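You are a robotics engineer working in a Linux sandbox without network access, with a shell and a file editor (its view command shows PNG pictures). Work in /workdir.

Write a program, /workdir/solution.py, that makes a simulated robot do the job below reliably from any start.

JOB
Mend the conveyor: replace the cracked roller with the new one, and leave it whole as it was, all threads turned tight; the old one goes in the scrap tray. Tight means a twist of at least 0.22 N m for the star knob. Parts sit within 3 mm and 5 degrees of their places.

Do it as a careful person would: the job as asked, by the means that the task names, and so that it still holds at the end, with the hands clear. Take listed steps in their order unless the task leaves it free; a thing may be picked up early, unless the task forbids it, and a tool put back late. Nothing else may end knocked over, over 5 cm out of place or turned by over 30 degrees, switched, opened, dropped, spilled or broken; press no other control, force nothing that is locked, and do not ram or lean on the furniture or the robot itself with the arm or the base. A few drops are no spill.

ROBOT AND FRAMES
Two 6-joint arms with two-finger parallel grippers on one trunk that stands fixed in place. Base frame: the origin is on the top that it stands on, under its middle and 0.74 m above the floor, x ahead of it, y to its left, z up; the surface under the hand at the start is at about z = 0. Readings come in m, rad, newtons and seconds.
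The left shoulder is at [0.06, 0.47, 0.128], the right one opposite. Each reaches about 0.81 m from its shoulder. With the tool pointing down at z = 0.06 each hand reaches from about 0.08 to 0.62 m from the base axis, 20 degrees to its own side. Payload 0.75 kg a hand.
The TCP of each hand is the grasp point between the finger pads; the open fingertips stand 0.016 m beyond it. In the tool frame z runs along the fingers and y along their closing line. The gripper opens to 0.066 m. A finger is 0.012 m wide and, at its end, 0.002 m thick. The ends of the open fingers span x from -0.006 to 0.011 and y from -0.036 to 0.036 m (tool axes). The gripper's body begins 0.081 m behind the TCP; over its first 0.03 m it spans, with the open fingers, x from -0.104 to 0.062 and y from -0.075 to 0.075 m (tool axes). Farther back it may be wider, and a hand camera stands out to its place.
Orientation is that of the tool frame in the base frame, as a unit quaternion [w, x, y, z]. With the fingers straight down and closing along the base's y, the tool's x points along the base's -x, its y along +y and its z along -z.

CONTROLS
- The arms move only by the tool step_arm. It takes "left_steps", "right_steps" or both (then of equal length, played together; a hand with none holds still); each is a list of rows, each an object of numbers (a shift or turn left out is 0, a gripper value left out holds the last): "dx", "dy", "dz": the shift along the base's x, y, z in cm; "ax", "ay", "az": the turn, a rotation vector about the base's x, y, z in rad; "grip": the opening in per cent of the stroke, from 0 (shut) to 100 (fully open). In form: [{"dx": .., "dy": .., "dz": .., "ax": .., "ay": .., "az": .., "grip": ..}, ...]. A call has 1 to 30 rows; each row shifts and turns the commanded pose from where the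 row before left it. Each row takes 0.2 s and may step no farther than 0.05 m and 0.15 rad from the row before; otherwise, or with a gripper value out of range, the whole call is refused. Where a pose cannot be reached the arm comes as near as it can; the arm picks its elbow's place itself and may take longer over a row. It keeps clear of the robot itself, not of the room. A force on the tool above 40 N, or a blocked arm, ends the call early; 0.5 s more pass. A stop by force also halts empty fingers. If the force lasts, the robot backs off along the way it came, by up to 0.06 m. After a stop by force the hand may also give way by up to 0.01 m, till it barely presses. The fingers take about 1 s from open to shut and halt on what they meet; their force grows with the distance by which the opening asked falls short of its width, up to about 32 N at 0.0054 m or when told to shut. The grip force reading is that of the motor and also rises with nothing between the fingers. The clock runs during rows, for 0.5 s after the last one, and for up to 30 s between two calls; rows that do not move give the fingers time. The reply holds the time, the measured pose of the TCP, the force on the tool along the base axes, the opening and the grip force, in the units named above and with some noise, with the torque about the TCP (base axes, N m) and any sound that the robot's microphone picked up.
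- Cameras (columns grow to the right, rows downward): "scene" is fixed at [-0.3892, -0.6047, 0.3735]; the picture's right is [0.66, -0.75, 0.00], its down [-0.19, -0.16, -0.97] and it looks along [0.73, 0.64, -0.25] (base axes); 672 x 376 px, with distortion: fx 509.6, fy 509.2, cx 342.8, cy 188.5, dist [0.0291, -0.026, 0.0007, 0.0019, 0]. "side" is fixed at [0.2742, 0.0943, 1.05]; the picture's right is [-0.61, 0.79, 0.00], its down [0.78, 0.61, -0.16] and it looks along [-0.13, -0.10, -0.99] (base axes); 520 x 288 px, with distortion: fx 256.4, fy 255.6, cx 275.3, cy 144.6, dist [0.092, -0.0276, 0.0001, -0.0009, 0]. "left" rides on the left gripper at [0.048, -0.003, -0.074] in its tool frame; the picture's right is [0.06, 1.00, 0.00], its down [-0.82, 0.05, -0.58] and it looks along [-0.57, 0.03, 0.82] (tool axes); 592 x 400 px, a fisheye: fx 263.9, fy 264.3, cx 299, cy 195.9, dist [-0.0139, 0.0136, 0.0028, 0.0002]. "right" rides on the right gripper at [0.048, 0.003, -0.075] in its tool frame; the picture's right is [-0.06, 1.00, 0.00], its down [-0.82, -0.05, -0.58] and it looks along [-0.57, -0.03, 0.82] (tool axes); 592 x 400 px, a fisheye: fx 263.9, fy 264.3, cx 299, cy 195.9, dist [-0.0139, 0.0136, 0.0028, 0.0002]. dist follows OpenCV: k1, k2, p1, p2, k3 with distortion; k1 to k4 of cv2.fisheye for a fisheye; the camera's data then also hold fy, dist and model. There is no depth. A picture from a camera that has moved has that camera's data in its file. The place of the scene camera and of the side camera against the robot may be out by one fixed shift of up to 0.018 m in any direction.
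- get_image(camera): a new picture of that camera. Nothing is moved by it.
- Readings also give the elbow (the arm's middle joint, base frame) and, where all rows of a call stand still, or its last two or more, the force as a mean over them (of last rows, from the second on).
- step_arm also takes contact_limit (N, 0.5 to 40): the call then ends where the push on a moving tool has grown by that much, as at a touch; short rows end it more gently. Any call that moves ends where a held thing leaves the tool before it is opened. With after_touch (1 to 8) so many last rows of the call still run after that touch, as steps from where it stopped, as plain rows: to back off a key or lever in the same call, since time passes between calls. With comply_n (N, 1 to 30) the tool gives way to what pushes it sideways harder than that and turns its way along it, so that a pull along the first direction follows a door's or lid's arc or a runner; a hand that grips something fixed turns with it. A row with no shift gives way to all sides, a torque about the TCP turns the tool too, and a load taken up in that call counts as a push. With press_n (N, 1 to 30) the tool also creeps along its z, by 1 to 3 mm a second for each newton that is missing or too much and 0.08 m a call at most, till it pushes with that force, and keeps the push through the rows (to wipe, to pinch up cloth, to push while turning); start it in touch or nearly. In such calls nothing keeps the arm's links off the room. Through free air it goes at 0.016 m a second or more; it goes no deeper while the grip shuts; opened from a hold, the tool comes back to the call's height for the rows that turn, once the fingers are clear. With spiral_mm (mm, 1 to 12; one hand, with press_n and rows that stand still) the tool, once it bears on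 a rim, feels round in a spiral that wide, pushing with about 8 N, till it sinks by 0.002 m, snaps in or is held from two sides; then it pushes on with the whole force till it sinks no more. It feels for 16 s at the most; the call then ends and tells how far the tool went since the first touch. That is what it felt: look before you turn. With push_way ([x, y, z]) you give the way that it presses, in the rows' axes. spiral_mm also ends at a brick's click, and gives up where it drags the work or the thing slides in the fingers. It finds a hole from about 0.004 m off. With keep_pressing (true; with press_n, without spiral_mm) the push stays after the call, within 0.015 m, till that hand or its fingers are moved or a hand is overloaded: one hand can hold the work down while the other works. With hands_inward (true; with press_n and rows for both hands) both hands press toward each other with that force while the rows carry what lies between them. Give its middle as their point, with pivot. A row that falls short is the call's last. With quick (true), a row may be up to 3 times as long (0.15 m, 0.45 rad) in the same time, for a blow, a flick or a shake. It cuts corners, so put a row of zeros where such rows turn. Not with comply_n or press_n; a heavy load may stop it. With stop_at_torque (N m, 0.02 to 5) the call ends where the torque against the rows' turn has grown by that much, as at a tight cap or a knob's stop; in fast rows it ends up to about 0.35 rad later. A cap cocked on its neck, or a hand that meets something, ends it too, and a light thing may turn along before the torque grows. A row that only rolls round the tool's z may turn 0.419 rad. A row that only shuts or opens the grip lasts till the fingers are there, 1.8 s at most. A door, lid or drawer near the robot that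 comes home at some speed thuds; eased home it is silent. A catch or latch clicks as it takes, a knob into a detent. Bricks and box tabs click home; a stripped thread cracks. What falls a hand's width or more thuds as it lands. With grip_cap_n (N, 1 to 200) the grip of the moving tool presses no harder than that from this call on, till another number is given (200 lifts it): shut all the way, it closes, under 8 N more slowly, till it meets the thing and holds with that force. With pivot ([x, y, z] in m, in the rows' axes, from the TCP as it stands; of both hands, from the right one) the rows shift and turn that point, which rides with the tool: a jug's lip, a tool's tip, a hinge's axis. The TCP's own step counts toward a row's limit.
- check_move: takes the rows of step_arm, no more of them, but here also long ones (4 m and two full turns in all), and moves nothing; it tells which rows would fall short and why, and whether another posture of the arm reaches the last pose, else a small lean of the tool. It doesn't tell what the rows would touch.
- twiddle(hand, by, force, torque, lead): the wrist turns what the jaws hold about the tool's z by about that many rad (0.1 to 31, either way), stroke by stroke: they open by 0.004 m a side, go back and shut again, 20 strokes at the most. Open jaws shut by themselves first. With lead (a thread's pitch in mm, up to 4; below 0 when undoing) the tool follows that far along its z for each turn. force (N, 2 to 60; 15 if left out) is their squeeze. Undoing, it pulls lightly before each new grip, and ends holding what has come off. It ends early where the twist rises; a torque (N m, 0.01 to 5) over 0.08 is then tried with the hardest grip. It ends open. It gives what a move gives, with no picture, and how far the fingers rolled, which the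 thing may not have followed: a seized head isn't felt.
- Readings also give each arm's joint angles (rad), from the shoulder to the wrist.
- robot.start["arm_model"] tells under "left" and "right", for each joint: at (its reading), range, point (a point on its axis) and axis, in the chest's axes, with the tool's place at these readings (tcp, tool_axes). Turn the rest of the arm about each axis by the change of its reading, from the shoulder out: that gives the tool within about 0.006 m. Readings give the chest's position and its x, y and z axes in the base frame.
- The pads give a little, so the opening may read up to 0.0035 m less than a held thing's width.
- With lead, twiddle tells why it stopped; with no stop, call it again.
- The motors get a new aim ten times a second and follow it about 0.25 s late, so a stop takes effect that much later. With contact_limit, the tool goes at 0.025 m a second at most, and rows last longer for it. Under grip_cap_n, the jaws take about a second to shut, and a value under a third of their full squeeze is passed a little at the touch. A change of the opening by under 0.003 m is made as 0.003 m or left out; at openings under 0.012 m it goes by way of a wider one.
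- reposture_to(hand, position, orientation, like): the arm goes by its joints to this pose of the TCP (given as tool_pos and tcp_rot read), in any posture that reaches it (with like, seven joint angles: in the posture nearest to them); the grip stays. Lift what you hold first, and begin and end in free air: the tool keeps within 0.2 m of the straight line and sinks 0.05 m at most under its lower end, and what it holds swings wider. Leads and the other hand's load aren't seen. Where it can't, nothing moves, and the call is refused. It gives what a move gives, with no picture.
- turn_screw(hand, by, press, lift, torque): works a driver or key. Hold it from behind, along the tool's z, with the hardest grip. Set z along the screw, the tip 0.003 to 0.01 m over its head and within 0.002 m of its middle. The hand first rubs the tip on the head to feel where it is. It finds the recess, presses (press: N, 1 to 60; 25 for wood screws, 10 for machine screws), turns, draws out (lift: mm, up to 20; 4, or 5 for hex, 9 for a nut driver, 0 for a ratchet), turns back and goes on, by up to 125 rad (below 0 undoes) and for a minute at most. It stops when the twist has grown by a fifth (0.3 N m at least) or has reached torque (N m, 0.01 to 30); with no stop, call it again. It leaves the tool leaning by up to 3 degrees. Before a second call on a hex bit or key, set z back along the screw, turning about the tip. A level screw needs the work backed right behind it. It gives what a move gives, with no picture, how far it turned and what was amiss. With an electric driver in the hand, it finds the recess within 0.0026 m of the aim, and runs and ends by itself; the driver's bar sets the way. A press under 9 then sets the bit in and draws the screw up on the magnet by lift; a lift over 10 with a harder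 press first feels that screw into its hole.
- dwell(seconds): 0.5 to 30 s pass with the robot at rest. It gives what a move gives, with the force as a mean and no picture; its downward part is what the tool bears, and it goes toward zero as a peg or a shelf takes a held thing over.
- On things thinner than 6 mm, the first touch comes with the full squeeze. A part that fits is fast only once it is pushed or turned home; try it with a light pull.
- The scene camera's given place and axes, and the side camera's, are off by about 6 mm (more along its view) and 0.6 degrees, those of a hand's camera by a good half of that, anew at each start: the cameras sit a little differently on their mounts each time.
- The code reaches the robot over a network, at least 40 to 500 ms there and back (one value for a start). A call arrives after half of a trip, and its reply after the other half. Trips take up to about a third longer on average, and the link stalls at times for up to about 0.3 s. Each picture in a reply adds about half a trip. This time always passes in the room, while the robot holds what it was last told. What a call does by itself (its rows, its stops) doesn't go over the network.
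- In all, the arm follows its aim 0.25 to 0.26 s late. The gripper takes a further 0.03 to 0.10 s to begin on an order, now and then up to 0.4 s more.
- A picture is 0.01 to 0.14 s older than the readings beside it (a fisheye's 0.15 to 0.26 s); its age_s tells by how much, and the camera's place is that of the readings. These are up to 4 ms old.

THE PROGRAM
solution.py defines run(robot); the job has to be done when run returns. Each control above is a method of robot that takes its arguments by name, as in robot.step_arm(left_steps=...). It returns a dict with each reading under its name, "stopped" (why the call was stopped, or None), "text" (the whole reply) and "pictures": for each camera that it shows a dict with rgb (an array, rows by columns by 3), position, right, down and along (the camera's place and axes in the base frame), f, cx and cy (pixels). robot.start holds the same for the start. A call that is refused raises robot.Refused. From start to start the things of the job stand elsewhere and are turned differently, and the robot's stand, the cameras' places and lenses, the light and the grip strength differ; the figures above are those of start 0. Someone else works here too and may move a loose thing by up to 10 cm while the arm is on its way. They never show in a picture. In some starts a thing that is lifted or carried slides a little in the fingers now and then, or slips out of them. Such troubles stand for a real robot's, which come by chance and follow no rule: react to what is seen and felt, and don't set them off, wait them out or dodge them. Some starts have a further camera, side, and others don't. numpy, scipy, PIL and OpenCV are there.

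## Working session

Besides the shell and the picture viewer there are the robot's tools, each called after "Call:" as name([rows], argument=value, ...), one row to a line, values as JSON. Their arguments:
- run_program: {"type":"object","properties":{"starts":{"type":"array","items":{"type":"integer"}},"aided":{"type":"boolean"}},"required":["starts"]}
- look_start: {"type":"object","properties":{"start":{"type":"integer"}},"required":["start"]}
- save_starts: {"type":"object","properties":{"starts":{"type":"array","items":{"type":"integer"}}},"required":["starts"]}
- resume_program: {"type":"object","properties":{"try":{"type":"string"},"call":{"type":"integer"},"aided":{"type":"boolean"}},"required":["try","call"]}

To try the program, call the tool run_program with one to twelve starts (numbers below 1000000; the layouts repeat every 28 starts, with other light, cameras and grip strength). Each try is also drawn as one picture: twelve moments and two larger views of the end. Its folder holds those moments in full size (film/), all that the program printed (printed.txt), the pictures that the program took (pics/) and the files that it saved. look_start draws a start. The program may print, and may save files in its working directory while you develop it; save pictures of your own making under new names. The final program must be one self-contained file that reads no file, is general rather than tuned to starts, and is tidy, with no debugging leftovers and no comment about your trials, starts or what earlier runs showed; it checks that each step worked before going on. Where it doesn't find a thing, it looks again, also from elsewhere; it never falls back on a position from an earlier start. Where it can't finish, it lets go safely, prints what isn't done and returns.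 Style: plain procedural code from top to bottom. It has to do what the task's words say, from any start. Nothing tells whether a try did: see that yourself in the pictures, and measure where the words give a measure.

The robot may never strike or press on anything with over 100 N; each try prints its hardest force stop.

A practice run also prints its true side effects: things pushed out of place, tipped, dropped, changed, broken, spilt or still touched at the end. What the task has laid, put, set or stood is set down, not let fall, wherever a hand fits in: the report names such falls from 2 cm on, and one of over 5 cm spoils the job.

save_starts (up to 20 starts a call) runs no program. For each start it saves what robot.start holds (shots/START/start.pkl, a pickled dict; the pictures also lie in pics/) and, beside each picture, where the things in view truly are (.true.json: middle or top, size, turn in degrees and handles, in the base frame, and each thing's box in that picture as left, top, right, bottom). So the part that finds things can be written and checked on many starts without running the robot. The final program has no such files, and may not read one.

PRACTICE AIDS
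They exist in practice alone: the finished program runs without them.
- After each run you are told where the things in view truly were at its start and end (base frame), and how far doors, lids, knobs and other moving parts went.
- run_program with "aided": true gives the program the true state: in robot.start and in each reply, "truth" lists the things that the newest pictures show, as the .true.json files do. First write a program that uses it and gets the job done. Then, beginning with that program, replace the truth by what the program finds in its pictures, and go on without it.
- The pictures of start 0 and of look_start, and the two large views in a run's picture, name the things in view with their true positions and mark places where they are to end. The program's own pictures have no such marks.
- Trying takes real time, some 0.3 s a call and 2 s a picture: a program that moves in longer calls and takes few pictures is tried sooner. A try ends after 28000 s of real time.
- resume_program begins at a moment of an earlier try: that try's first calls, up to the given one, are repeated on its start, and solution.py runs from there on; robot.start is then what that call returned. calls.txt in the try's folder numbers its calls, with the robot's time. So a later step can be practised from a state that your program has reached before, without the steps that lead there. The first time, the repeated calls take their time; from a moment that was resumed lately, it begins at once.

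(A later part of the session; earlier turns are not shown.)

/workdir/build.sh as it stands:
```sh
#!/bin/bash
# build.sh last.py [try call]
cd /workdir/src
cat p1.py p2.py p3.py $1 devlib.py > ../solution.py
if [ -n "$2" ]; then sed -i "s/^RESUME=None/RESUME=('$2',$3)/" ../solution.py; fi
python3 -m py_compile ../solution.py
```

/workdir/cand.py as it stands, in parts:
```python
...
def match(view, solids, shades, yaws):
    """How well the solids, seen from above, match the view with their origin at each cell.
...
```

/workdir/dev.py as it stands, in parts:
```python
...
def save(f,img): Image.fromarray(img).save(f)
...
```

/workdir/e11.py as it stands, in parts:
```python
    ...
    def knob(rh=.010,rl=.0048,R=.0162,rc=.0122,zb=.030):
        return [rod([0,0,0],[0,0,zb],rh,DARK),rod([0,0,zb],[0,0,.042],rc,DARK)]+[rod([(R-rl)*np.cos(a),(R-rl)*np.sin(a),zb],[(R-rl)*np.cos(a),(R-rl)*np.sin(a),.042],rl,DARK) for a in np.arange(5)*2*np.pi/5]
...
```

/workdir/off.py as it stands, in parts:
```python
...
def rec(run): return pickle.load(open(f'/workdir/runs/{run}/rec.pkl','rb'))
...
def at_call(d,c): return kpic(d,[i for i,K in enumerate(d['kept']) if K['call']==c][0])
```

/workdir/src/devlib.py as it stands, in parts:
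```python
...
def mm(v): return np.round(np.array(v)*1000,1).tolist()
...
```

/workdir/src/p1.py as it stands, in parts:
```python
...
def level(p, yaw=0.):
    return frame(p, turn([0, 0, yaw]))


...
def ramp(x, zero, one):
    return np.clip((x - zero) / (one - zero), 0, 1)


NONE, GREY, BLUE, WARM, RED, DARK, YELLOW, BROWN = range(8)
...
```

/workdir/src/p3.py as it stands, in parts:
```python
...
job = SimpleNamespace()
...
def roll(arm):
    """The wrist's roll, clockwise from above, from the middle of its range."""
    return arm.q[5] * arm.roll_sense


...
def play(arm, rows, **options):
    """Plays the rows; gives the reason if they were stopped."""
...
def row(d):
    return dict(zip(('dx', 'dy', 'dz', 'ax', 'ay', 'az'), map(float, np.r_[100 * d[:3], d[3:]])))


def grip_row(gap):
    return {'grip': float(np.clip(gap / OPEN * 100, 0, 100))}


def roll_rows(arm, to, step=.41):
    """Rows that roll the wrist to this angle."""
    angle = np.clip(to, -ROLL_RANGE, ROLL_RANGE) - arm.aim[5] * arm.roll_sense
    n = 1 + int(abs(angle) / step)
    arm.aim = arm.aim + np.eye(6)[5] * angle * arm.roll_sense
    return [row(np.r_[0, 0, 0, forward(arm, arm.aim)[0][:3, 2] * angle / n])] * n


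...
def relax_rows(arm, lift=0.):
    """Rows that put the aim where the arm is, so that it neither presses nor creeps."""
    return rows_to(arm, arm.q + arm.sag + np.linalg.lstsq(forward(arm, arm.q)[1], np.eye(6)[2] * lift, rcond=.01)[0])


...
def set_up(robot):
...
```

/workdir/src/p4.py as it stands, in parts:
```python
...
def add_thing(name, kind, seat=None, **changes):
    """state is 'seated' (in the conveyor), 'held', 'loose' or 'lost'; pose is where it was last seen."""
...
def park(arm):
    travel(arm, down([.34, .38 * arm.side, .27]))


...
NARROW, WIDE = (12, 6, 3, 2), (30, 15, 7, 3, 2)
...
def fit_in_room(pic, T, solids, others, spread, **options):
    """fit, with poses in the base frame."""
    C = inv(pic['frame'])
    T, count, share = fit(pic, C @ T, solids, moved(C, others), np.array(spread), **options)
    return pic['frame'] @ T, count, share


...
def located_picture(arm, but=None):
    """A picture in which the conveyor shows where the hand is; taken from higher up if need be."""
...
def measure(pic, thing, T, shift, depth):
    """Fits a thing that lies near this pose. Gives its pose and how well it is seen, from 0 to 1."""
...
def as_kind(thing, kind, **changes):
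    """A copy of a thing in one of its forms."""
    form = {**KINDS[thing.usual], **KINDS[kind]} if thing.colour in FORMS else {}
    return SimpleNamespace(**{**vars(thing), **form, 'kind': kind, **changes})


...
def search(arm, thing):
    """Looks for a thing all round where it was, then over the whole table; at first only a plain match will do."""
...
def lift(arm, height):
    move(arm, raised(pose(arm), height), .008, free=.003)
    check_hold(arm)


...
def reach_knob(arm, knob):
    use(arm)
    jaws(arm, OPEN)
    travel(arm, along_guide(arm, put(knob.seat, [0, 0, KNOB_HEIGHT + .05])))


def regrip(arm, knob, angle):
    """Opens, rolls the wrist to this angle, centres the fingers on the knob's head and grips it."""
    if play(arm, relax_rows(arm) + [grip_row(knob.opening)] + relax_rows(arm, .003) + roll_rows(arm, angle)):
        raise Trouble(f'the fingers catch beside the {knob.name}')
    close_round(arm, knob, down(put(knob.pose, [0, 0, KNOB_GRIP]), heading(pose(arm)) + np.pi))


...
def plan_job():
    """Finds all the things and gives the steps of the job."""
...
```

```bash
cd /workdir && cat > t60.py <<'E'
import glob,re,numpy as np
for d in sorted(glob.glob('runs/04[0-5]_start*/o.txt')):
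    L=[l for l in open(d) if ' turned ' in l]
    pos=[];neg=[];peaks=[]
    for l in L:
        m=re.search(r'turned (\S+) rise (\S+) .* twist (\S+) lag (\S+)',l);a,rise,tw,lag=map(float,m.groups())
        if a>4: pos.append(tw)
        elif a<-4: neg.append(tw)
        elif tw>.33: peaks.append(tw)
    if pos and neg: print(d[5:18],'free +',np.round([np.min(pos),np.median(pos),np.max(pos)],2),'free -',np.round([np.min(neg),np.median(neg),np.max(neg)],2),'peaks',peaks)
E
python3 t60.py; grep -h "turned" runs/044_start192/o.txt | tail -22 | cut -c1-170
```

```text
044_start192/ free + [-0.03  0.02  0.06] free - [-0.05 -0.02  0.02] peaks [0.44, 0.4, 0.38, 0.44]
044_start193/ free + [0.02 0.04 0.06] free - [-0.08 -0.04 -0.01] peaks [0.42, 0.41, 0.37, 0.35]
044_start194/ free + [-0.03  0.04  0.07] free - [-0.08 -0.03  0.01] peaks [0.35, 0.37, 0.41, 0.41]
044_start195/ free + [0.01 0.04 0.06] free - [-0.09 -0.04 -0.02] peaks [0.35, 0.41, 0.35, 0.41, 0.39]
044_start196/ free + [0.01 0.03 0.06] free - [-0.05 -0.03 -0.02] peaks [0.37, 0.34, 0.35, 0.34]
044_start197/ free + [0.01 0.04 0.07] free - [-0.06 -0.04  0.02] peaks [0.35, 0.37, 0.37, 0.38]
044_start198/ free + [-0.01  0.04  0.06] free - [-0.06 -0.03  0.03] peaks [0.42, 0.41, 0.38, 0.38]
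044_start199/ free + [-0.02  0.04  0.07] free - [-0.07 -0.04  0.01] peaks [0.35, 0.39, 0.34, 0.44, 0.44]
044_start200/ free + [0.01 0.04 0.08] free - [-0.07 -0.04  0.01] peaks [0.34, 0.35, 0.36, 0.34, 0.39, 0.42]
044_start201/ free + [-0.01  0.04  0.08] free - [-0.08 -0.04 -0.01] peaks [0.36, 0.39, 0.36, 0.35, 0.37, 0.43]
044_start202/ free + [-0.02  0.03  0.08] free - [-0.05 -0.02  0.01] peaks [0.37, 0.45, 0.35, 0.36, 0.43]
044_start203/ free + [-0.    0.03  0.07] free - [-0.07 -0.03  0.  ] peaks [0.34, 0.39, 0.36, 0.35]
111 236.9 turned -5.58 rise 5.3 [0.9, 0.4, 53.5] gap 30.4 twist -0.04 lag -14.0 [-1.4  2.7  1.1]
118 249.7 turned -5.6 rise 6.2 [-0.4, -0.9, 55.2] gap 30.4 twist -0.03 lag -7.0 [-0.3  1.2  1.9]
355 555.4 turned 5.22 rise 5.4 [1.2, 2.1, 50.2] gap 30.4 twist 0.03 lag 9.0 [-2.1  2.3 12.5]
361 567.5 turned 5.59 rise 4.5 [1.6, -0.1, 52.8] gap 30.7 twist 0.02 lag 7.0 [-0.3 -1.8 -8.4]
367 579.8 turned 5.59 rise 3.6 [2.3, 0.8, 48.8] gap 29.9 twist 0.01 lag 14.0 [ 0.8 -0.3  1.6]
371 589.5 turned 5.59 rise 2.7 [2.1, 0.3, 48.4] gap 30.9 twist 0.06 lag 14.0 [ 7.2 -5.9 -5.7]
376 600.2 turned 5.59 rise 1.8 [1.4, 0.7, 47.4] gap 30.4 twist 0.03 lag 11.0 [ 2.5 -1.3  3.1]
381 615.5 turned 5.59 rise 0.9 [1.4, 1.3, 46.3] gap 30.9 twist 0.05 lag 11.0 [ 3.5 -2.9 -4.6]
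389 632.9 turned 4.78 rise 0.2 [1.7, 0.2, 45.3] gap 30.4 twist 0.05 lag 7.2 [-3.7  3.1 -0.5]
390 633.7 turned 0.01 rise 0.2 [1.7, 0.2, 45.3] gap 30.4 twist 0.32 lag 45.2 [-2.2  3.8  0.1]
391 634.5 turned 0.05 rise 0.2 [1.7, 0.2, 45.3] gap 30.4 twist 0.44 lag 48.2 [-1.4  2.1 -1.1]
392 635.4 turned 0.02 rise 0.1 [1.7, 0.2, 45.3] gap 30.4 twist 0.4 lag 47.2 [-2.4  2.2  0. ]
403 659.3 spot near knob upturned knob 0 0.67 0.32 merit 0.61 [115.4, -30.0, 7.2] 30.9
431 706.1 turned 5.47 rise 5.3 [1.5, -0.6, 51.2] gap 29.9 twist 0.01 lag 7.0 [-0.7  0.5  3.6]
436 717.1 turned 5.58 rise 4.4 [-0.4, -0.6, 50.7] gap 30.7 twist -0.0 lag 11.0 [-1.2 -0.4  2. ]
442 728.8 turned 5.59 rise 3.6 [-0.4, 0.4, 49.6] gap 30.7 twist 0.01 lag 13.0 [-1.3  2.1  0.6]
448 741.2 turned 5.58 rise 2.7 [-0.8, 0.2, 49.8] gap 30.7 twist 0.04 lag 14.0 [ 2.8 -3.7 -0.1]
452 751.1 turned 5.58 rise 1.8 [-0.5, -0.3, 46.8] gap 30.4 twist 0.02 lag 13.0 [-0.2 -1.9  3.5]
457 766.5 turned 5.58 rise 0.9 [0.2, 0.5, 47.7] gap 30.7 twist 0.06 lag 13.0 [ 1.9 -5.2 -5. ]
464 783.3 turned 4.73 rise 0.1 [-0.8, -0.9, 46.7] gap 30.4 twist -0.03 lag 0.1 [-3.   5.5 -1.2]
465 784.1 turned 0.0 rise 0.1 [-0.8, -1.0, 46.7] gap 30.4 twist 0.38 lag 48.1 [-1.3  4.4  0. ]
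466 784.9 turned 0.01 rise 0.1 [-0.7, -1.0, 46.7] gap 30.4 twist 0.44 lag 56.1 [-1.7  3.2  0.1]
```

```bash
cd /workdir && cat > src/x12.py <<'E'
CAP=600
def run(robot):
    set_up(robot)
    job.conveyor, job.things, job.active = None, [], job.arms['right']
    s=plan_job();arm=job.fitter;knob=s[0][1]
    reach_knob(arm,knob);located_picture(arm);regrip(arm,knob,-1.);r=[]
    for _ in range(45):
        st=play(arm,roll_rows(arm,arm.aim[5]*arm.roll_sense+.03)+[row(np.zeros(6))]*2)
        r.append((round(roll(arm),3),round(float(arm.twist),2),mm(arm.gap),job.reply[arm.name+'_grasp_force']))
    print(*[tuple(map(float,x)) for x in r],sep=' ')
    play(arm, relax_rows(arm) + [grip_row(knob.opening)]);lift(arm,.045)
    park(job.active)
E
./build.sh "p4.py x12.py"
```

```text
(no output)
```

Call:
run_program(starts=[1,2,3,4], aided=true)

```text
start 1: the program ran to its end; ended at 103 s after 74 calls; force stops 0; side effects: none; picture: runs/047_start1/film.png
truly, at the start (base frame, m): yellow roller middle [0.28, -0.03, 0.046], turned -90.0 degrees; yellow roller middle [0.28, -0.09, 0.046], turned -90.0 degrees; new roller middle [0.416, -0.327, 0.016], turned -156.0 degrees; yellow roller middle [0.28, -0.21, 0.046], turned -90.0 degrees; side guide middle [0.35, -0.12, 0.063], turned -90.0 degrees; side guide middle [0.21, -0.12, 0.063], turned 90.0 degrees; star knob middle [0.352, -0.121, 0.075], turned -90.0 degrees; star knob middle [0.208, -0.121, 0.075], turned -90.0 degrees; cracked roller middle [0.28, -0.15, 0.046], turned -90.0 degrees; scrap top [0.237, 0.168, 0.004], turned -59.0 degrees; scrap tray middle [0.237, 0.168, 0.018], turned -59.0 degrees; leaflet middle [0.601, -0.091, 0.133], turned -90.0 degrees
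truly, at the end (base frame, m): yellow roller middle [0.28, -0.03, 0.046], turned -90.0 degrees; yellow roller middle [0.28, -0.09, 0.046], turned -90.0 degrees; new roller middle [0.416, -0.327, 0.016], turned -156.0 degrees; yellow roller middle [0.28, -0.21, 0.046], turned -90.0 degrees; side guide middle [0.35, -0.12, 0.063], turned -90.0 degrees; side guide middle [0.21, -0.12, 0.063], turned 90.0 degrees; star knob middle [0.352, -0.121, 0.075], turned -90.0 degrees; star knob middle [0.207, -0.121, 0.075], turned -133.0 degrees; cracked roller middle [0.28, -0.15, 0.046], turned -90.0 degrees; scrap top [0.237, 0.168, 0.004], turned -59.0 degrees; scrap tray middle [0.237, 0.168, 0.018], turned -59.0 degrees; leaflet middle [0.601, -0.091, 0.133], turned -90.0 degrees
(-0.991, 0.18, 30.4, 31.1) (-0.963, 0.15, 30.4, 31.3) (-0.935, 0.18, 30.4, 31.3) (-0.906, 0.15, 30.4, 31.0) (-0.88, 0.22, 30.4, 30.9) (-0.855, 0.21, 30.4, 31.5) (-0.822, 0.25, 30.4, 30.9) (-0.794, 0.26, 30.4, 31.5) (-0.768, 0.26, 30.4, 31.6) (-0.745, 0.33, 30.4, 31.1) (-0.702, 0.21, 30.1, 30.7) (-0.684, 0.4, 30.1, 30.5) (-0.661, 0.36, 30.1, 30.9) (-0.632, 0.46, 30.1, 31.0) (-0.606, 0.45, 30.1, 30.8) (-0.578, 0.47, 30.1, 30.2) (-0.552, 0.47, 30.1, 30.1) (-0.524, 0.52, 30.1, 30.2) (-0.499, 0.57, 30.1, 30.2) (-0.468, 0.57, 30.1, 29.9) (-0.44, 0.61, 30.1, 30.1) (-0.391, 0.45, 29.8, 29.6) (-0.361, 0.44, 29.8, 29.4) (-0.332, 0.4, 29.4, 27.8) (-0.304, 0.45, 29.4, 28.5) (-0.281, 0.52, 29.4, 27.3) (-0.258, 0.57, 29.4, 27.9) (-0.232, 0.62, 29.4, 28.3) (-0.202, 0.65, 29.4, 27.5) (-0.175, 0.66, 29.4, 27.8) (-0.15, 0.67, 29.4, 28.1) (-0.122, 0.71, 29.4, 28.4) (-0.096, 0.75, 29.8, 29.5) (-0.068, 0.76, 29.8, 29.2) (-0.04, 0.78, 29.8, 29.1) (-0.01, 0.78, 29.8, 29.2) (0.016, 0.78, 29.8, 29.5) (0.044, 0.84, 29.8, 29.3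) (0.073, 0.83, 30.1, 29.6) (0.103, 0.83, 30.1, 30.3) (0.148, 0.64, 30.4, 30.3) (0.173, 0.76, 30.4, 30.8) (0.202, 0.77, 30.4, 31.7) (0.227, 0.78, 30.4, 31.2) (0.251, 0.77, 30.4, 31.1)
real 200 cpu 16 pics 7

start 2: the program ran to its end; ended at 106 s after 75 calls; force stops 0; side effects: none; picture: runs/047_start2/film.png
truly, at the start (base frame, m): yellow roller middle [0.23, -0.03, 0.046], turned -90.0 degrees; yellow roller middle [0.23, -0.09, 0.046], turned -90.0 degrees; new roller middle [0.373, -0.086, 0.016], turned -171.0 degrees; yellow roller middle [0.23, -0.21, 0.046], turned -90.0 degrees; side guide middle [0.3, -0.12, 0.063], turned -90.0 degrees; side guide middle [0.16, -0.12, 0.063], turned 90.0 degrees; star knob middle [0.302, -0.121, 0.075], turned -90.0 degrees; star knob middle [0.158, -0.121, 0.075], turned -90.0 degrees; cracked roller middle [0.23, -0.15, 0.046], turned -90.0 degrees; scrap top [0.228, 0.159, 0.004], turned -67.0 degrees; leaflet middle [0.535, -0.214, 0.133], turned -96.0 degrees; scrap tray middle [0.228, 0.159, 0.018], turned -67.0 degrees
truly, at the end (base frame, m): yellow roller middle [0.23, -0.03, 0.046], turned -90.0 degrees; yellow roller middle [0.23, -0.09, 0.046], turned -90.0 degrees; new roller middle [0.373, -0.086, 0.016], turned -171.0 degrees; yellow roller middle [0.23, -0.21, 0.046], turned -90.0 degrees; side guide middle [0.3, -0.12, 0.063], turned -90.0 degrees; side guide middle [0.16, -0.12, 0.063], turned 90.0 degrees; star knob middle [0.302, -0.121, 0.075], turned -90.0 degrees; star knob middle [0.157, -0.121, 0.075], turned -134.0 degrees; cracked roller middle [0.23, -0.15, 0.046], turned -90.0 degrees; scrap top [0.228, 0.159, 0.004], turned -67.0 degrees; leaflet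 middle [0.535, -0.214, 0.133], turned -96.0 degrees; scrap tray middle [0.228, 0.159, 0.018], turned -67.0 degrees
(-0.974, 0.15, 30.6, 31.6) (-0.937, 0.18, 30.6, 32.0) (-0.913, 0.15, 30.6, 31.3) (-0.885, 0.22, 30.6, 32.0) (-0.86, 0.25, 30.6, 31.6) (-0.836, 0.24, 30.6, 31.8) (-0.805, 0.27, 30.6, 31.5) (-0.778, 0.26, 30.6, 32.2) (-0.754, 0.33, 30.6, 31.9) (-0.723, 0.34, 30.6, 31.8) (-0.696, 0.34, 30.6, 31.4) (-0.67, 0.35, 30.6, 31.6) (-0.644, 0.4, 30.6, 31.0) (-0.618, 0.42, 30.6, 31.3) (-0.586, 0.46, 30.6, 31.7) (-0.56, 0.45, 30.6, 31.6) (-0.527, 0.45, 30.4, 30.8) (-0.487, 0.39, 30.2, 30.2) (-0.469, 0.51, 30.2, 29.5) (-0.443, 0.49, 30.2, 30.0) (-0.417, 0.57, 30.2, 29.7) (-0.387, 0.59, 30.0, 30.3) (-0.361, 0.6, 30.0, 30.4) (-0.312, 0.46, 29.8, 28.7) (-0.288, 0.48, 29.6, 29.0) (-0.253, 0.47, 29.6, 28.0) (-0.236, 0.57, 29.5, 28.3) (-0.204, 0.53, 29.4, 28.0) (-0.178, 0.59, 29.4, 27.5) (-0.157, 0.66, 29.4, 27.5) (-0.131, 0.69, 29.4, 27.7) (-0.099, 0.72, 29.4, 27.8) (-0.077, 0.71, 29.4, 27.9) (-0.051, 0.71, 29.5, 27.9) (-0.017, 0.7, 29.4, 27.4) (0.01, 0.79, 29.5, 28.1) (0.044, 0.78, 29.5, 27.5) (0.068, 0.79, 29.6, 28.8) (0.096, 0.78, 29.6, 29.2) (0.129, 0.86, 29.6, 28.3) (0.152, 0.83, 29.8, 29.0) (0.183, 0.86, 29.8, 28.7) (0.209, 0.88, 29.9, 29.5) (0.248, 0.87, 29.8, 29.1) (0.272, 0.9, 29.9, 29.4)
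real 200 cpu 16 pics 7

start 3: the program ran to its end; ended at 121 s after 75 calls; force stops 0; side effects: none; picture: runs/047_start3/film.png
truly, at the start (base frame, m): yellow roller middle [0.18, 0.02, 0.046], turned -90.0 degrees; yellow roller middle [0.18, -0.04, 0.046], turned -90.0 degrees; new roller middle [0.041, -0.256, 0.016], turned -71.0 degrees; yellow roller middle [0.18, -0.16, 0.046], turned -90.0 degrees; side guide middle [0.25, -0.07, 0.063], turned -90.0 degrees; side guide middle [0.11, -0.07, 0.063], turned 90.0 degrees; star knob middle [0.252, -0.071, 0.075], turned -90.0 degrees; star knob middle [0.108, -0.071, 0.075], turned -90.0 degrees; cracked roller middle [0.18, -0.1, 0.046], turned -90.0 degrees; scrap top [0.24, 0.195, 0.004], turned -70.0 degrees; leaflet middle [0.444, -0.15, 0.133], turned -104.0 degrees; scrap tray middle [0.24, 0.195, 0.018], turned -70.0 degrees
truly, at the end (base frame, m): yellow roller middle [0.18, 0.02, 0.046], turned -90.0 degrees; yellow roller middle [0.18, -0.04, 0.046], turned -90.0 degrees; new roller middle [0.041, -0.256, 0.016], turned -71.0 degrees; yellow roller middle [0.18, -0.16, 0.046], turned -90.0 degrees; side guide middle [0.25, -0.07, 0.063], turned -90.0 degrees; side guide middle [0.11, -0.07, 0.063], turned 90.0 degrees; star knob middle [0.252, -0.071, 0.075], turned -90.0 degrees; star knob middle [0.107, -0.071, 0.075], turned -127.0 degrees; cracked roller middle [0.18, -0.1, 0.046], turned -90.0 degrees; scrap top [0.24, 0.195, 0.004], turned -70.0 degrees; leaflet middle [0.444, -0.15, 0.133], turned -104.0 degrees; scrap tray middle [0.24, 0.195, 0.018], turned -70.0 degrees
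(-1.031, 0.13, 30.4, 31.0) (-1.004, 0.1, 30.4, 31.0) (-0.976, 0.2, 30.4, 30.6) (-0.944, 0.2, 30.4, 31.1) (-0.92, 0.24, 30.4, 31.3) (-0.89, 0.24, 30.4, 30.7) (-0.866, 0.29, 30.4, 30.6) (-0.836, 0.29, 30.4, 30.6) (-0.808, 0.29, 30.4, 31.2) (-0.784, 0.32, 30.4, 31.2) (-0.752, 0.31, 30.2, 30.6) (-0.721, 0.33, 30.2, 30.8) (-0.695, 0.36, 30.2, 30.6) (-0.674, 0.41, 30.2, 30.5) (-0.648, 0.46, 30.2, 30.7) (-0.613, 0.47, 30.2, 30.6) (-0.59, 0.47, 30.2, 30.8) (-0.562, 0.5, 30.2, 30.2) (-0.536, 0.51, 30.2, 30.1) (-0.506, 0.54, 30.2, 30.8) (-0.483, 0.57, 30.2, 30.8) (-0.452, 0.57, 30.2, 31.4) (-0.415, 0.56, 30.2, 30.7) (-0.391, 0.6, 30.4, 31.0) (-0.328, 0.32, 30.2, 31.1) (-0.316, 0.47, 30.2, 31.0) (-0.295, 0.56, 30.2, 30.5) (-0.257, 0.45, 30.0, 30.1) (-0.23, 0.45, 29.8, 29.3) (-0.187, 0.39, 29.6, 28.9) (-0.168, 0.49, 29.6, 28.8) (-0.145, 0.58, 29.5, 27.8) (-0.103, 0.45, 29.3, 27.4) (-0.08, 0.52, 29.1, 26.8) (-0.045, 0.46, 28.9, 32.8) (-0.028, 0.58, 28.9, 33.1) (0.002, 0.6, 28.7, 32.3) (0.03, 0.58, 28.7, 32.0) (0.054, 0.58, 28.7, 31.1) (0.077, 0.68, 28.7, 31.8) (0.108, 0.68, 28.5, 31.4) (0.133, 0.69, 28.5, 31.6) (0.159, 0.75, 28.5, 30.9) (0.19, 0.72, 28.7, 31.4) (0.223, 0.76, 28.7, 31.9)
real 232 cpu 17 pics 7

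start 4: the program ran to its end; ended at 121 s after 76 calls; force stops 0; side effects: none; picture: runs/047_start4/film.png
truly, at the start (base frame, m): yellow roller middle [0.18, 0.07, 0.046], turned -90.0 degrees; yellow roller middle [0.18, 0.01, 0.046], turned -90.0 degrees; new roller middle [0.055, -0.194, 0.016], turned 137.0 degrees; yellow roller middle [0.18, -0.11, 0.046], turned -90.0 degrees; side guide middle [0.25, -0.02, 0.063], turned -90.0 degrees; side guide middle [0.11, -0.02, 0.063], turned 90.0 degrees; star knob middle [0.252, -0.021, 0.075], turned -90.0 degrees; star knob middle [0.108, -0.021, 0.075], turned -90.0 degrees; cracked roller middle [0.18, -0.05, 0.046], turned -90.0 degrees; scrap top [0.246, 0.254, 0.004], turned -97.0 degrees; leaflet middle [0.467, -0.084, 0.133], turned -93.0 degrees; scrap tray middle [0.246, 0.254, 0.018], turned -97.0 degrees
truly, at the end (base frame, m): yellow roller middle [0.18, 0.07, 0.046], turned -90.0 degrees; yellow roller middle [0.18, 0.01, 0.046], turned -90.0 degrees; new roller middle [0.055, -0.194, 0.016], turned 137.0 degrees; yellow roller middle [0.18, -0.11, 0.046], turned -90.0 degrees; side guide middle [0.25, -0.02, 0.063], turned -90.0 degrees; side guide middle [0.11, -0.02, 0.063], turned 90.0 degrees; star knob middle [0.252, -0.021, 0.075], turned -90.0 degrees; star knob middle [0.107, -0.021, 0.075], turned -133.0 degrees; cracked roller middle [0.18, -0.05, 0.046], turned -90.0 degrees; scrap top [0.246, 0.254, 0.004], turned -97.0 degrees; scrap tray middle [0.246, 0.254, 0.018], turned -97.0 degrees; leaflet middle [0.467, -0.084, 0.133], turned -93.0 degrees
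(-1.002, 0.09, 30.4, 31.0) (-0.977, 0.18, 30.4, 31.1) (-0.941, 0.17, 30.4, 31.0) (-0.916, 0.15, 30.4, 31.5) (-0.887, 0.2, 30.4, 31.6) (-0.862, 0.16, 30.4, 31.5) (-0.836, 0.23, 30.4, 31.0) (-0.805, 0.31, 30.4, 31.1) (-0.78, 0.3, 30.4, 31.5) (-0.756, 0.33, 30.4, 31.5) (-0.726, 0.38, 30.4, 30.6) (-0.707, 0.41, 30.4, 30.5) (-0.672, 0.45, 30.4, 31.1) (-0.648, 0.44, 30.4, 30.6) (-0.623, 0.52, 30.4, 31.1) (-0.595, 0.55, 30.4, 31.2) (-0.564, 0.52, 30.4, 31.0) (-0.541, 0.54, 30.4, 31.1) (-0.513, 0.61, 30.6, 31.6) (-0.461, 0.4, 30.3, 30.8) (-0.438, 0.44, 30.3, 30.4) (-0.403, 0.45, 30.2, 30.6) (-0.38, 0.46, 30.2, 29.8) (-0.33, 0.27, 29.8, 29.3) (-0.312, 0.48, 29.6, 28.3) (-0.3, 0.57, 29.6, 28.5) (-0.272, 0.65, 29.6, 29.0) (-0.253, 0.64, 29.6, 28.5) (-0.225, 0.66, 29.6, 28.6) (-0.197, 0.71, 29.6, 28.9) (-0.14, 0.53, 29.3, 27.1) (-0.112, 0.49, 29.1, 26.7) (-0.087, 0.5, 29.0, 26.5) (-0.056, 0.52, 28.9, 33.0) (-0.038, 0.64, 28.9, 32.9) (-0.016, 0.71, 28.9, 32.6) (0.016, 0.72, 28.7, 32.2) (0.044, 0.71, 28.7, 32.2) (0.07, 0.74, 28.9, 32.1) (0.096, 0.77, 28.9, 32.1) (0.126, 0.8, 28.9, 32.2) (0.152, 0.82, 28.9, 32.5) (0.183, 0.84, 28.9, 32.4) (0.208, 0.89, 28.9, 32.7) (0.234, 0.91, 28.9, 32.7)
real 218 cpu 16 pics 7
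```

```bash
cd /workdir && cat k1.py; cat off.py; grep -n "" runs/045_start20/o.txt | grep -A70 "INJECT" | grep -v "lower\|settle\|locate \|travel\|choose" | cut -c1-200 | tail -120
```

```text
exec(open('off.py').read())
d=rec('045_start20')
job.conveyor=level([.18,.03,0]);job.things=[];job.active=None
k=add_thing('knob','knob');ims=[]
for c,guess in ((192,level([.3168,.5105,0],np.radians(-43))),(195,level([.3168,.5105,0],np.radians(-43))),(231,level([.3168,.5105,0],np.radians(-43)))):
    pic=at_call(d,c);f=as_kind(k,'fallen knob',starts=[(SAME,0)])
    T,q=measure(pic,f,guess,.006,.008);print(c,q,mm(T[:3,3]),pic['bright'])
    D=pic['debug'];S=6;c0=np.round(D['uv'].mean(0)).astype(int);x0,y0=max(c0[0]-50,0),max(c0[1]-50,0)
    a=cv2.resize(pic['rgb'][y0:y0+100,x0:x0+100],None,fx=S,fy=S,interpolation=cv2.INTER_NEAREST)
    b=cv2.resize(np.uint8(np.clip(colours(pic,pic['image'])[y0:y0+100,x0:x0+100,DARK],0,1)*255),None,fx=S,fy=S,interpolation=cv2.INTER_NEAREST)
    for u,s,m in zip(D['uv'],D['seen'],D['met']):
        cv2.circle(a,tuple(np.round((u-[x0,y0]+.5)*S).astype(int)),2,(0,255,0) if m else (255,0,0),-1);cv2.circle(a,tuple(np.round((s-[x0,y0]+.5)*S).astype(int)),1,(0,0,255),-1)
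    ims.append(np.vstack([a,np.dstack([b]*3)]))
Image.fromarray(np.hstack(ims)).save('v/k1.png')
"""offline access to the pictures that a run kept"""
import pickle,dev,numpy as np
from PIL import Image
for _f in ('p1','p2','p3','p4'): exec(open(f'/workdir/src/{_f}.py').read())
def mm(v): return np.round(np.array(v)*1000,1).tolist()
def deg(v): return np.round(np.degrees(v),1).tolist()
def rec(run): return pickle.load(open(f'/workdir/runs/{run}/rec.pkl','rb'))
def kpic(d,k):
    K=d['kept'][k];r=d['calls'][K['call']-1][2]
    pic=prepare(dict(r['pictures'][K['hand']],rgb=np.array(Image.open(K['file']).convert('RGB'))),K['mount'],K['gap'])
    pic['frame']=K['frame'];pic['read']=K['read'];pic['K']=K;pic['truth']=r.get('truth');return pic
def draw(pic,s=1):
    im=pic['rgb'].copy();m=pic['sight']==0;im[m]=im[m]//2+np.array([0,40,0],np.uint8)
    im=cv2.resize(im,None,fx=s,fy=s,interpolation=cv2.INTER_CUBIC)
    D=pic.get('debug')
    if D:
        for a,g in zip(D['uv'],D['met']): cv2.circle(im,tuple(np.round((a+.5)*s-.5).astype(int)),1,(0,255,0) if g else (255,0,0),-1)
    return im
def at_call(d,c): return kpic(d,[i for i,K in enumerate(d['kept']) if K['call']==c][0])
83:147 241.4 INJECT drop near knob leg 1 of 3 [-41.0, 152.7, 108.4]
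84:147 241.4 TROUBLE injected
88:153 248.2 spot near knob fallen knob 0 0.34 0.93 merit 1.1 [178.0, 264.6, 0.7] -79.6
89:153 248.2 spot near knob upturned knob 0 0.32 0.16 merit 0.29 [177.9, 258.4, 5.8] 35.4
90:153 248.2 spot near knob knob 0 0.31 0.34 merit 0.47 [172.1, 254.4, 5.1] -3.4
91:153 248.2 spot near knob hanging knob 0.023 0.29 0.22 merit 0.37 [135.9, 152.4, 23.4] 20.5
92:153 248.2 spot near knob upturned knob 0.054 0.28 0.26 merit 0.38 [131.8, 154.4, 51.8] 40.1
93:153 248.2 spot near knob fallen knob 0.054 0.27 0.22 merit 0.33 [142.7, 151.1, 57.6] 178.1
94:153 248.2 spot near knob knob 0.054 0.27 0.22 merit 0.35 [130.6, 158.1, 52.3] 27.5
95:153 248.2 spot near knob fallen knob 0 0.26 0.38 merit 0.47 [74.1, 33.9, 5.3] 5.0
96:153 248.2 spot near knob fallen knob 0 0.26 0.07 merit 0.18 [137.8, 151.6, 1.8] -29.3
97:153 248.2 spot near knob knob 0.054 0.25 0.14 merit 0.26 [75.0, 79.4, 54.8] 37.4
98:153 248.2 spot near knob knob 0 0.24 0.22 merit 0.32 [141.6, 150.5, 4.1] -6.8
99:153 248.2 spot near knob upturned knob 0.054 0.24 0.19 merit 0.3 [179.5, 155.6, 56.2] -0.6
100:153 248.2 spot near knob upturned knob 0 0.24 0.23 merit 0.32 [143.3, 146.3, 6.2] 47.1
101:153 248.2 spot near knob fallen knob 0.054 0.24 0.08 merit 0.17 [79.1, 56.9, 59.0] -91.4
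102:153 248.2 spot near knob fallen knob 0.054 0.23 0.14 merit 0.23 [258.4, 140.9, 59.0] -91.0
103:153 248.2 spot near knob hanging knob 0.023 0.22 0.14 merit 0.24 [179.8, 155.4, 24.0] 19.0
104:153 248.2 spot near knob fallen knob 0.054 0.22 0.11 merit 0.2 [183.4, 153.0, 51.7] 167.2
105:153 248.2 spot near knob knob 0.054 0.22 0.07 merit 0.18 [175.2, 158.2, 54.3] 25.1
106:153 248.2 spot near knob hanging knob 0.023 0.21 0 merit 0.11 [268.0, 128.0, 23.0] 0.0
107:153 248.2 spot near knob knob 0 0.21 0.02 merit 0.11 [291.4, 125.0, -2.3] 23.1
108:153 248.2 spot near knob upturned knob 0 0.21 0.04 merit 0.14 [309.3, 120.8, 1.8] 2.8
109:153 248.2 spot near knob upturned knob 0.054 0.21 0.06 merit 0.14 [79.2, 69.0, 58.9] 59.6
110:153 248.2 spot near knob fallen knob 0 0.21 0 merit 0.1 [200.0, 156.0, 0.0] 120.0
111:153 248.2 spot near knob upturned knob 0.054 0.2 0.03 merit 0.12 [257.7, 137.3, 55.2] 58.8
112:153 248.2 FOUND near knob fallen knob loose [2.0, 236.0, 0.0] [([0.252, 0.029, 0.075], 0), ([0.182, 0.27, 0.015], 82)]
116:156 266.1 look near knob 0.81 [-0.7, -0.8, 0.9] [0.4, 0.1, 1.1] True
119:161 271.0 look near knob 0.72 [-0.3, -0.4, 1.0] [0.0, -0.0, -1.3] False
124:166 278.4 grasped near knob 30.8 29.1
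125:167 280.0 place near knob [312.0, 504.0] 0.4 merit -131.8 8
126:167 280.0 aim 44 of 48 cost 0.148 room 25.0
128:172 293.4 held near knob 55 0.74 [-0.1, -0.4, 0.8] [0.6, 0.7, 2.5]  is [6.0, -0.4, 26.2]
134:178 301.7 laid near knob 0.4
135:180 304.8 TROUBLE the near knob had to be righted first
138:185 310.8 spot near knob knob 0 0.51 0.1 merit 0.34 [312.1, 512.7, -3.6] -5.6
139:185 310.8 spot near knob upturned knob 0 0.5 0.06 merit 0.3 [316.7, 510.1, -1.2] 31.1
140:185 310.8 spot near knob fallen knob 0 0.5 0.18 merit 0.41 [314.6, 523.3, 3.1] 126.0
141:185 310.8 spot near knob upturned knob 0 0.25 0.21 merit 0.29 [355.9, 406.4, 7.5] -1.6
142:185 310.8 spot near knob upturned knob 0 0.24 0 merit 0.12 [356.0, 116.0, 0.0] 0.0
143:185 310.8 spot near knob fallen knob 0 0.24 0 merit 0.12 [356.0, 116.0, 0.0] 120.0
144:185 310.8 spot near knob knob 0 0.23 0.24 merit 0.31 [355.8, 414.0, 8.2] 32.3
145:185 310.8 spot near knob fallen knob 0 0.23 0.28 merit 0.35 [362.4, 404.3, 7.2] 113.1
146:185 310.8 spot near knob knob 0 0.22 0 merit 0.11 [352.0, 144.0, 0.0] 0.0
147:185 310.8 spot near knob fallen knob 0 0.14 0.01 merit 0.08 [322.5, 155.8, -0.3] 121.7
148:185 310.8 spot near knob knob 0 0.11 0 merit 0.06 [316.0, 188.0, 0.0] 0.0
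149:185 310.8 spot near knob upturned knob 0 0.11 0 merit 0.05 [316.0, 172.0, 0.0] 0.0
152:188 324.1 spot near knob fallen knob 0 0.51 0.16 merit 0.41 [325.0, 513.1, 0.1] -42.1
153:188 324.1 spot near knob knob 0 0.51 0.4 merit 0.64 [322.8, 514.0, 1.6] 28.3
```

```bash
cd /workdir && grep -n "" runs/045_start20/o.txt | sed -n '150,2000p' | grep -v "lower\|settle\|locate \|travel\|choose" | awk '!/ spot /{print; next} {for(i=1;i<=NF;i++) if($i=="merit" && $(i+1)>0.68) print}' | cut -c1-200 | head -70; python3 - <<'E'
exec(open('/workdir/off.py').read())
d=rec('045_start20')
ims=[at_call(d,c)['rgb'] for c in (185,188,192,195)]
Image.fromarray(np.vstack([np.hstack(ims[:2]),np.hstack(ims[2:])])).save('/workdir/v/k2.png')
E
```

```text
154:188 324.1 spot near knob upturned knob 0 0.5 0.47 merit 0.71 [319.3, 514.5, 2.4] -9.1
163:192 338.0 spot near knob fallen knob 0 0.6 0.72 merit 1.02 [316.8, 510.5, -0.0] -43.2
173:192 338.0 FOUND near knob fallen knob loose [142.8, 480.6, 0.0] [([0.252, 0.029, 0.075], 0), ([0.312, 0.504, 0.015], 82)]
176:195 349.4 look near knob 0.13 [0.1, -3.0, -0.3] [-0.0, -0.0, 0.6] False
214:205 387.9 spot near knob fallen knob 0 0.62 0.61 merit 0.92 [318.5, 510.6, -0.0] -42.0
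306:231 476.1 spot near knob knob 0 0.57 0.43 merit 0.71 [325.2, 499.6, -0.1] 31.5
308:231 476.1 spot near knob upturned knob 0 0.57 0.55 merit 0.83 [324.8, 499.8, -1.3] 32.0
320:234 485.9 look near knob 0.42 [-3.8, -3.5, -0.1] [0.3, -0.7, 48.3] False
348:240 511.9 spot near knob upturned knob 0 0.51 0.46 merit 0.7 [323.1, 506.3, 2.3] 23.6
357:244 527.3 spot near knob fallen knob 0 0.6 0.58 merit 0.87 [316.8, 510.0, -2.2] -43.0
451:270 619.1 spot near knob knob 0 0.55 0.47 merit 0.74 [322.5, 497.2, -1.3] 32.0
452:270 619.1 spot near knob upturned knob 0 0.55 0.55 merit 0.8 [323.9, 499.3, -3.2] 29.5
466:274 636.5 spot near knob fallen knob 0 0.58 0.47 merit 0.76 [316.6, 510.6, -1.2] -44.9
477:281 654.2 spot near knob fallen knob 0 0.51 0.95 merit 1.19 [308.1, 489.8, 2.1] -42.2
485:285 668.3 look near knob 0.02 [2.0, 4.7, 1.2] [0.0, -0.0, -178.1] False
522:297 706.8 spot near knob fallen knob 0 0.56 0.46 merit 0.72 [315.5, 509.5, -3.6] -43.9
623:321 793.9 spot near knob knob 0 0.53 0.44 merit 0.7 [316.8, 505.4, -0.8] -9.6
637:325 808.5 spot near knob upturned knob 0 0.56 0.44 merit 0.72 [313.7, 504.9, 1.0] 17.9
649:333 825.0 spot near knob fallen knob 0 0.53 0.95 merit 1.2 [307.7, 489.7, 2.5] -41.8
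650:333 825.0 spot near knob fallen knob 0 0.5 0.89 merit 1.12 [298.2, 466.5, 2.9] -41.3
657:337 838.8 look near knob 0.03 [-0.6, 5.9, 2.2] [0.1, -0.1, -178.0] False
658:337 838.8 spot near knob fallen knob 0 0.48 0.61 merit 0.83 [310.6, 502.2, -3.4] -41.9
694:349 876.8 spot near knob fallen knob 0 0.56 0.5 merit 0.76 [315.7, 509.7, -3.0] -43.3
```

View /workdir/v/k2.png

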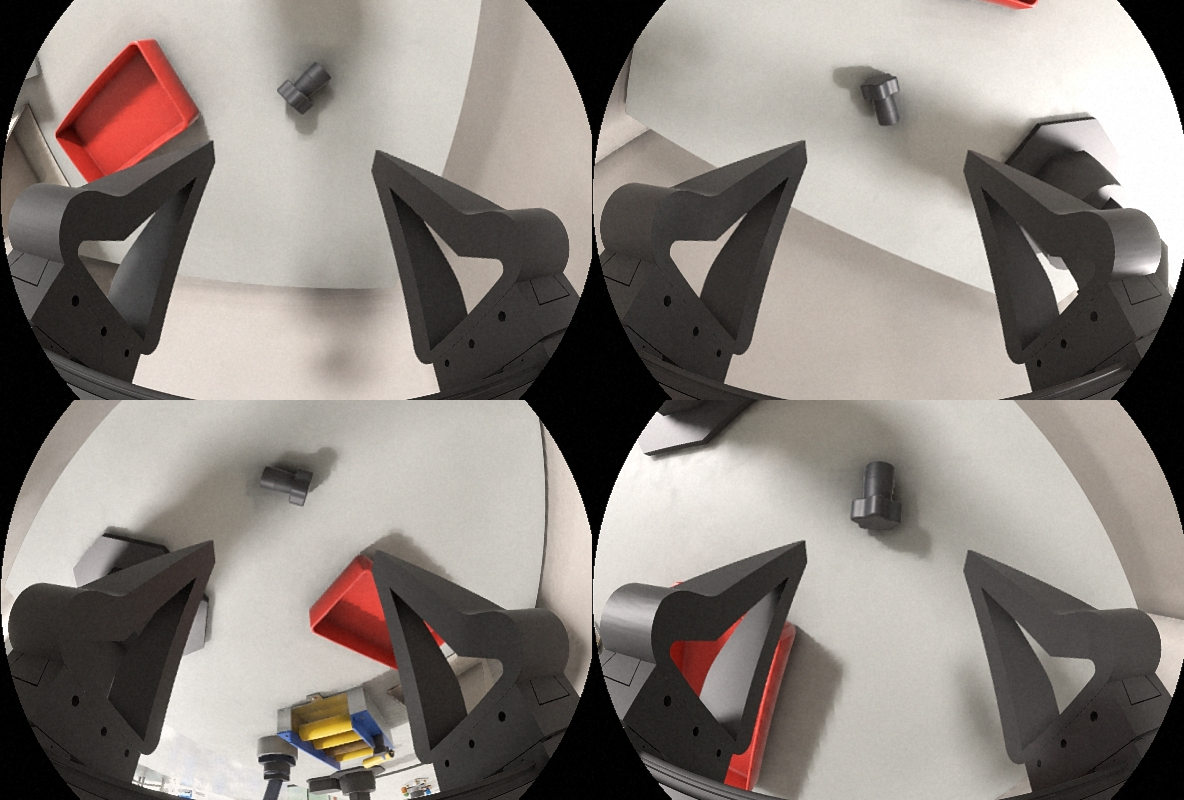

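```bash
cd /workdir && cat > k3.py <<'E'
# collects close looks at knobs (all forms) from runs, with the pose the run settled on
exec(open('off.py').read())
import glob,re
cases=[]
for f in sorted(glob.glob('runs/04[245]_start*/o.txt')):
    run=f.split('/')[1];last=None;L=open(f).read().split('\n')
    for l in L:
        m=re.match(r'(\d+) \S+ spot (?:near|far) knob (fallen knob|upturned knob|knob) (0) (\S+) (\S+) merit (\S+) \[(.*)\] (\S+)',l)
        if m:
            c,kind,_,sc,q,me,p,yaw=m.groups();c=int(c)
            if float(me)>.9 and (last is None or last[0]!=c or float(me)>last[1]): last=(c,float(me),kind,np.array(eval(p))/1000,float(yaw))
        m=re.match(r'(\d+) \S+ look (?:near|far) knob (\S+) ',l)
        if m and last and int(m[1])-last[0]<8:
            cases.append((run,int(m[1]),last[2],last[3]*[1,1,0],last[4],float(m[2])));last=None
print(len(cases))
for c in cases: print(c[0],c[1],c[2],c[5],end=' | ')
pickle.dump(cases,open('kcases.pkl','wb'))
E
python3 k3.py; nproc
```

```text
76
044_start192 406 knob 0.85 | 044_start194 424 knob 0.95 | 044_start197 399 knob 0.98 | 045_start14 161 upturned knob 0.65 | 045_start14 201 fallen knob 0.82 | 045_start14 232 knob 0.92 | 045_start14 314 fallen knob 0.88 | 045_start14 348 fallen knob 0.82 | 045_start14 378 knob 0.96 | 045_start14 434 fallen knob 0.91 | 045_start14 464 fallen knob 0.98 | 045_start14 495 knob 0.98 | 045_start15 145 fallen knob 0.89 | 045_start15 177 fallen knob 0.77 | 045_start15 234 fallen knob 0.0 | 045_start15 241 knob 0.77 | 045_start15 337 upturned knob 0.56 | 045_start15 350 upturned knob 0.48 | 045_start15 356 upturned knob 0.5 | 045_start15 362 upturned knob 0.5 | 045_start15 368 upturned knob 0.56 | 045_start15 405 fallen knob 0.82 | 045_start15 440 knob 0.98 | 045_start16 147 fallen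 knob 0.91 | 045_start16 174 fallen knob 0.92 | 045_start16 200 fallen knob 0.8 | 045_start16 229 fallen knob 0.71 | 045_start16 254 fallen knob 0.92 | 045_start16 282 fallen knob 0.91 | 045_start16 308 fallen knob 0.86 | 045_start16 389 fallen knob 0.81 | 045_start16 421 knob 0.92 | 045_start17 157 fallen knob 0.88 | 045_start17 186 knob 1.0 | 045_start17 263 fallen knob 0.97 | 045_start17 292 knob 0.88 | 045_start17 339 fallen knob 0.87 | 045_start17 370 knob 1.0 | 045_start17 419 fallen knob 0.79 | 045_start17 448 knob 0.82 | 045_start18 139 fallen knob 0.8 | 045_start18 170 upturned knob 0.64 | 045_start18 207 fallen knob 0.97 | 045_start18 240 knob 0.91 | 045_start18 258 knob 0.91 | 045_start18 338 fallen knob 0.97 | 045_start18 367 knob 0.88 | 045_start18 414 fallen knob 0.9 | 045_start18 436 fallen knob 0.89 | 045_start18 465 fallen knob 0.84 | 045_start18 496 knob 0.95 | 045_start19 145 fallen knob 0.98 | 045_start19 182 knob 0.8 | 045_start19 266 knob 0.94 | 045_start19 315 fallen knob 0.77 | 045_start19 343 knob 0.87 | 045_start19 391 fallen knob 0.81 | 045_start19 421 fallen knob 0.87 | 045_start19 453 knob 0.85 | 045_start20 156 fallen knob 0.81 | 045_start20 195 fallen knob 0.13 | 045_start20 285 fallen knob 0.02 | 045_start20 337 fallen knob 0.03 | 045_start21 145 fallen knob 0.89 | 045_start21 178 knob 0.92 | 045_start21 250 fallen knob 0.9 | 045_start21 294 fallen knob 0.83 | 045_start21 328 knob 0.94 | 045_start21 375 fallen knob 0.82 | 045_start21 396 fallen knob 0.82 | 045_start21 416 fallen knob 0.81 | 045_start21 436 fallen knob 0.88 | 045_start21 450 fallen knob 0.73 | 045_start21 470 fallen knob 0.89 | 045_start21 506 fallen knob 0.82 | 045_start21 539 knob 0.94 | 2
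```

```bash
cd /workdir && cat > k4.py <<'E'
exec(open('off.py').read())
import re,sys
cases=pickle.load(open('kcases.pkl','rb'));data=[];cache={}
for run,c,kind,p,yaw,q in cases:
    if run not in cache:
        l=[l for l in open(f'runs/{run}/o.txt') if ' error ' in l][0];m=re.search(r'\[([^\[]*)\] (\S+)$',l.strip())
        cache[run]=rec(run),level(np.array(eval(m[1]))/1000,np.radians(float(m[2])))
    d,conv=cache[run]
    if run=='045_start20' and c>190: p=np.array([.3168,.5105,0]);yaw=-43
    data.append((run,c,kind,level(p,np.radians(yaw)),q,at_call(d,c),conv))
base=colours
def variant(lo,hi,k,gain=1.6):
    def f(pic,rgb):
        has=base(pic,rgb);r,b=rgb[...,0],rgb[...,2];rich=(r-b)/(r+b+30)
        has[...,DARK]=gain*ramp(np.log((rgb.max(-1)+5)/pic['bright']),lo,hi)*ramp(abs(rich),.3,.12);return has
    return f,k
V={'now':variant(0,-2,0),'open3':variant(0,-2,3),'open5':variant(0,-2,5),'open7':variant(0,-2,7),'ramp':variant(-.3,-1.3,0,1),'ramp+5':variant(-.3,-1.3,5,1)}
out={}
for name,(f,k) in V.items():
    colours=f;r=[]
    for run,c,kind,T0,q,pic,conv in data:
        job.conveyor=conv;job.things=[];job.active=None;t=add_thing('knob','knob');t=as_kind(t,kind)
        if k: pic=dict(pic,image=cv2.morphologyEx(pic['image'],cv2.MORPH_OPEN,cv2.getStructuringElement(cv2.MORPH_ELLIPSE,(k,k))))
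        T,q=measure(pic,t,T0,.006,t.depth);r.append(q)
    out[name]=np.array(r);print(name,np.round(np.percentile(r,[5,10,25,50]),2),(out[name]<.55).sum(),flush=True)
for i,(run,c,kind,*_) in enumerate(data):
    if min(o[i] for o in out.values())<.62: print(run,c,kind,[round(float(o[i]),2) for o in out.values()])
E
time python3 k4.py
```

```text
now [0.13 0.43 0.8  0.86] 9
open3 [0.12 0.4  0.8  0.86] 10
open5 [0.29 0.48 0.8  0.85] 9
open7 [0.29 0.54 0.8  0.86] 8
ramp [0.03 0.36 0.76 0.84] 10
ramp+5 [0.04 0.19 0.74 0.84] 11
045_start14 161 upturned knob [0.58, 0.58, 0.61, 0.64, 0.4, 0.4]
045_start15 234 fallen knob [0.0, 0.0, 0.0, 0.0, 0.0, 0.0]
045_start15 241 knob [0.77, 0.8, 0.79, 0.83, 0.02, 0.08]
045_start15 337 upturned knob [0.39, 0.31, 0.35, 0.31, 0.41, 0.37]
045_start15 350 upturned knob [0.46, 0.48, 0.47, 0.47, 0.02, 0.04]
045_start15 356 upturned knob [0.06, 0.04, 0.06, 0.08, 0.04, 0.04]
045_start15 362 upturned knob [0.13, 0.1, 0.49, 0.52, 0.02, 0.02]
045_start15 368 upturned knob [0.33, 0.29, 0.33, 0.38, 0.04, 0.04]
045_start17 157 fallen knob [0.85, 0.19, 0.16, 0.23, 0.81, 0.16]
045_start20 195 fallen knob [0.11, 0.11, 0.11, 0.09, 0.31, 0.22]
045_start20 285 fallen knob [0.13, 0.55, 0.56, 0.56, 0.65, 0.65]
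045_start20 337 fallen knob [0.21, 0.13, 0.45, 0.58, 0.21, 0.15]
real	0m51.450s
user	0m51.235s
sys	0m0.276s
```

```bash
cd /workdir && cat > k5.py <<'E'
src=open('k4.py').read().split("base=colours")[0];exec(src)
ims=[]
for run,c,kind,T0,q,pic,conv in data:
    if (run[-2:],c) not in (('20',195),('20',337),('15',337),('15',356)): continue
    job.conveyor=conv;job.things=[];job.active=None;t=add_thing('knob','knob');t=as_kind(t,kind);t.starts=t.starts[:1]
    col=[]
    for reaches in ((2,),NARROW):
        T,n,q=fit_in_room(pic,T0,t.solids,[],np.array([.006,.006,.008,.03,.03,.3])*(1e-3 if len(reaches)==1 else 1),reaches=reaches);print(run,c,n,q)
        D=pic['debug'];S=3
        if not col: c0=np.round(D['uv'].mean(0)).astype(int);x0,y0=max(c0[0]-55,0),max(c0[1]-55,0)
        a=cv2.resize(pic['rgb'][y0:y0+110,x0:x0+110],None,fx=S,fy=S,interpolation=cv2.INTER_CUBIC)
        for u,s,m in zip(D['uv'],D['seen'],D['met']):
            cv2.circle(a,tuple(np.round((u-[x0,y0]+.5)*S).astype(int)),1,(0,255,0) if m else (255,0,0),-1)
        col.append(a)
    ims.append(np.vstack(col))
Image.fromarray(np.hstack(ims)).save('v/k1.png')
E
python3 k5.py
```

```text
045_start15 337 2 0.04
045_start15 337 9 0.17647058823529413
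045_start15 356 1 0.01818181818181818
045_start15 356 9 0.16666666666666666
045_start20 195 1 0.016666666666666666
045_start20 195 14 0.23333333333333334
045_start20 337 3 0.047619047619047616
045_start20 337 19 0.30158730158730157
```

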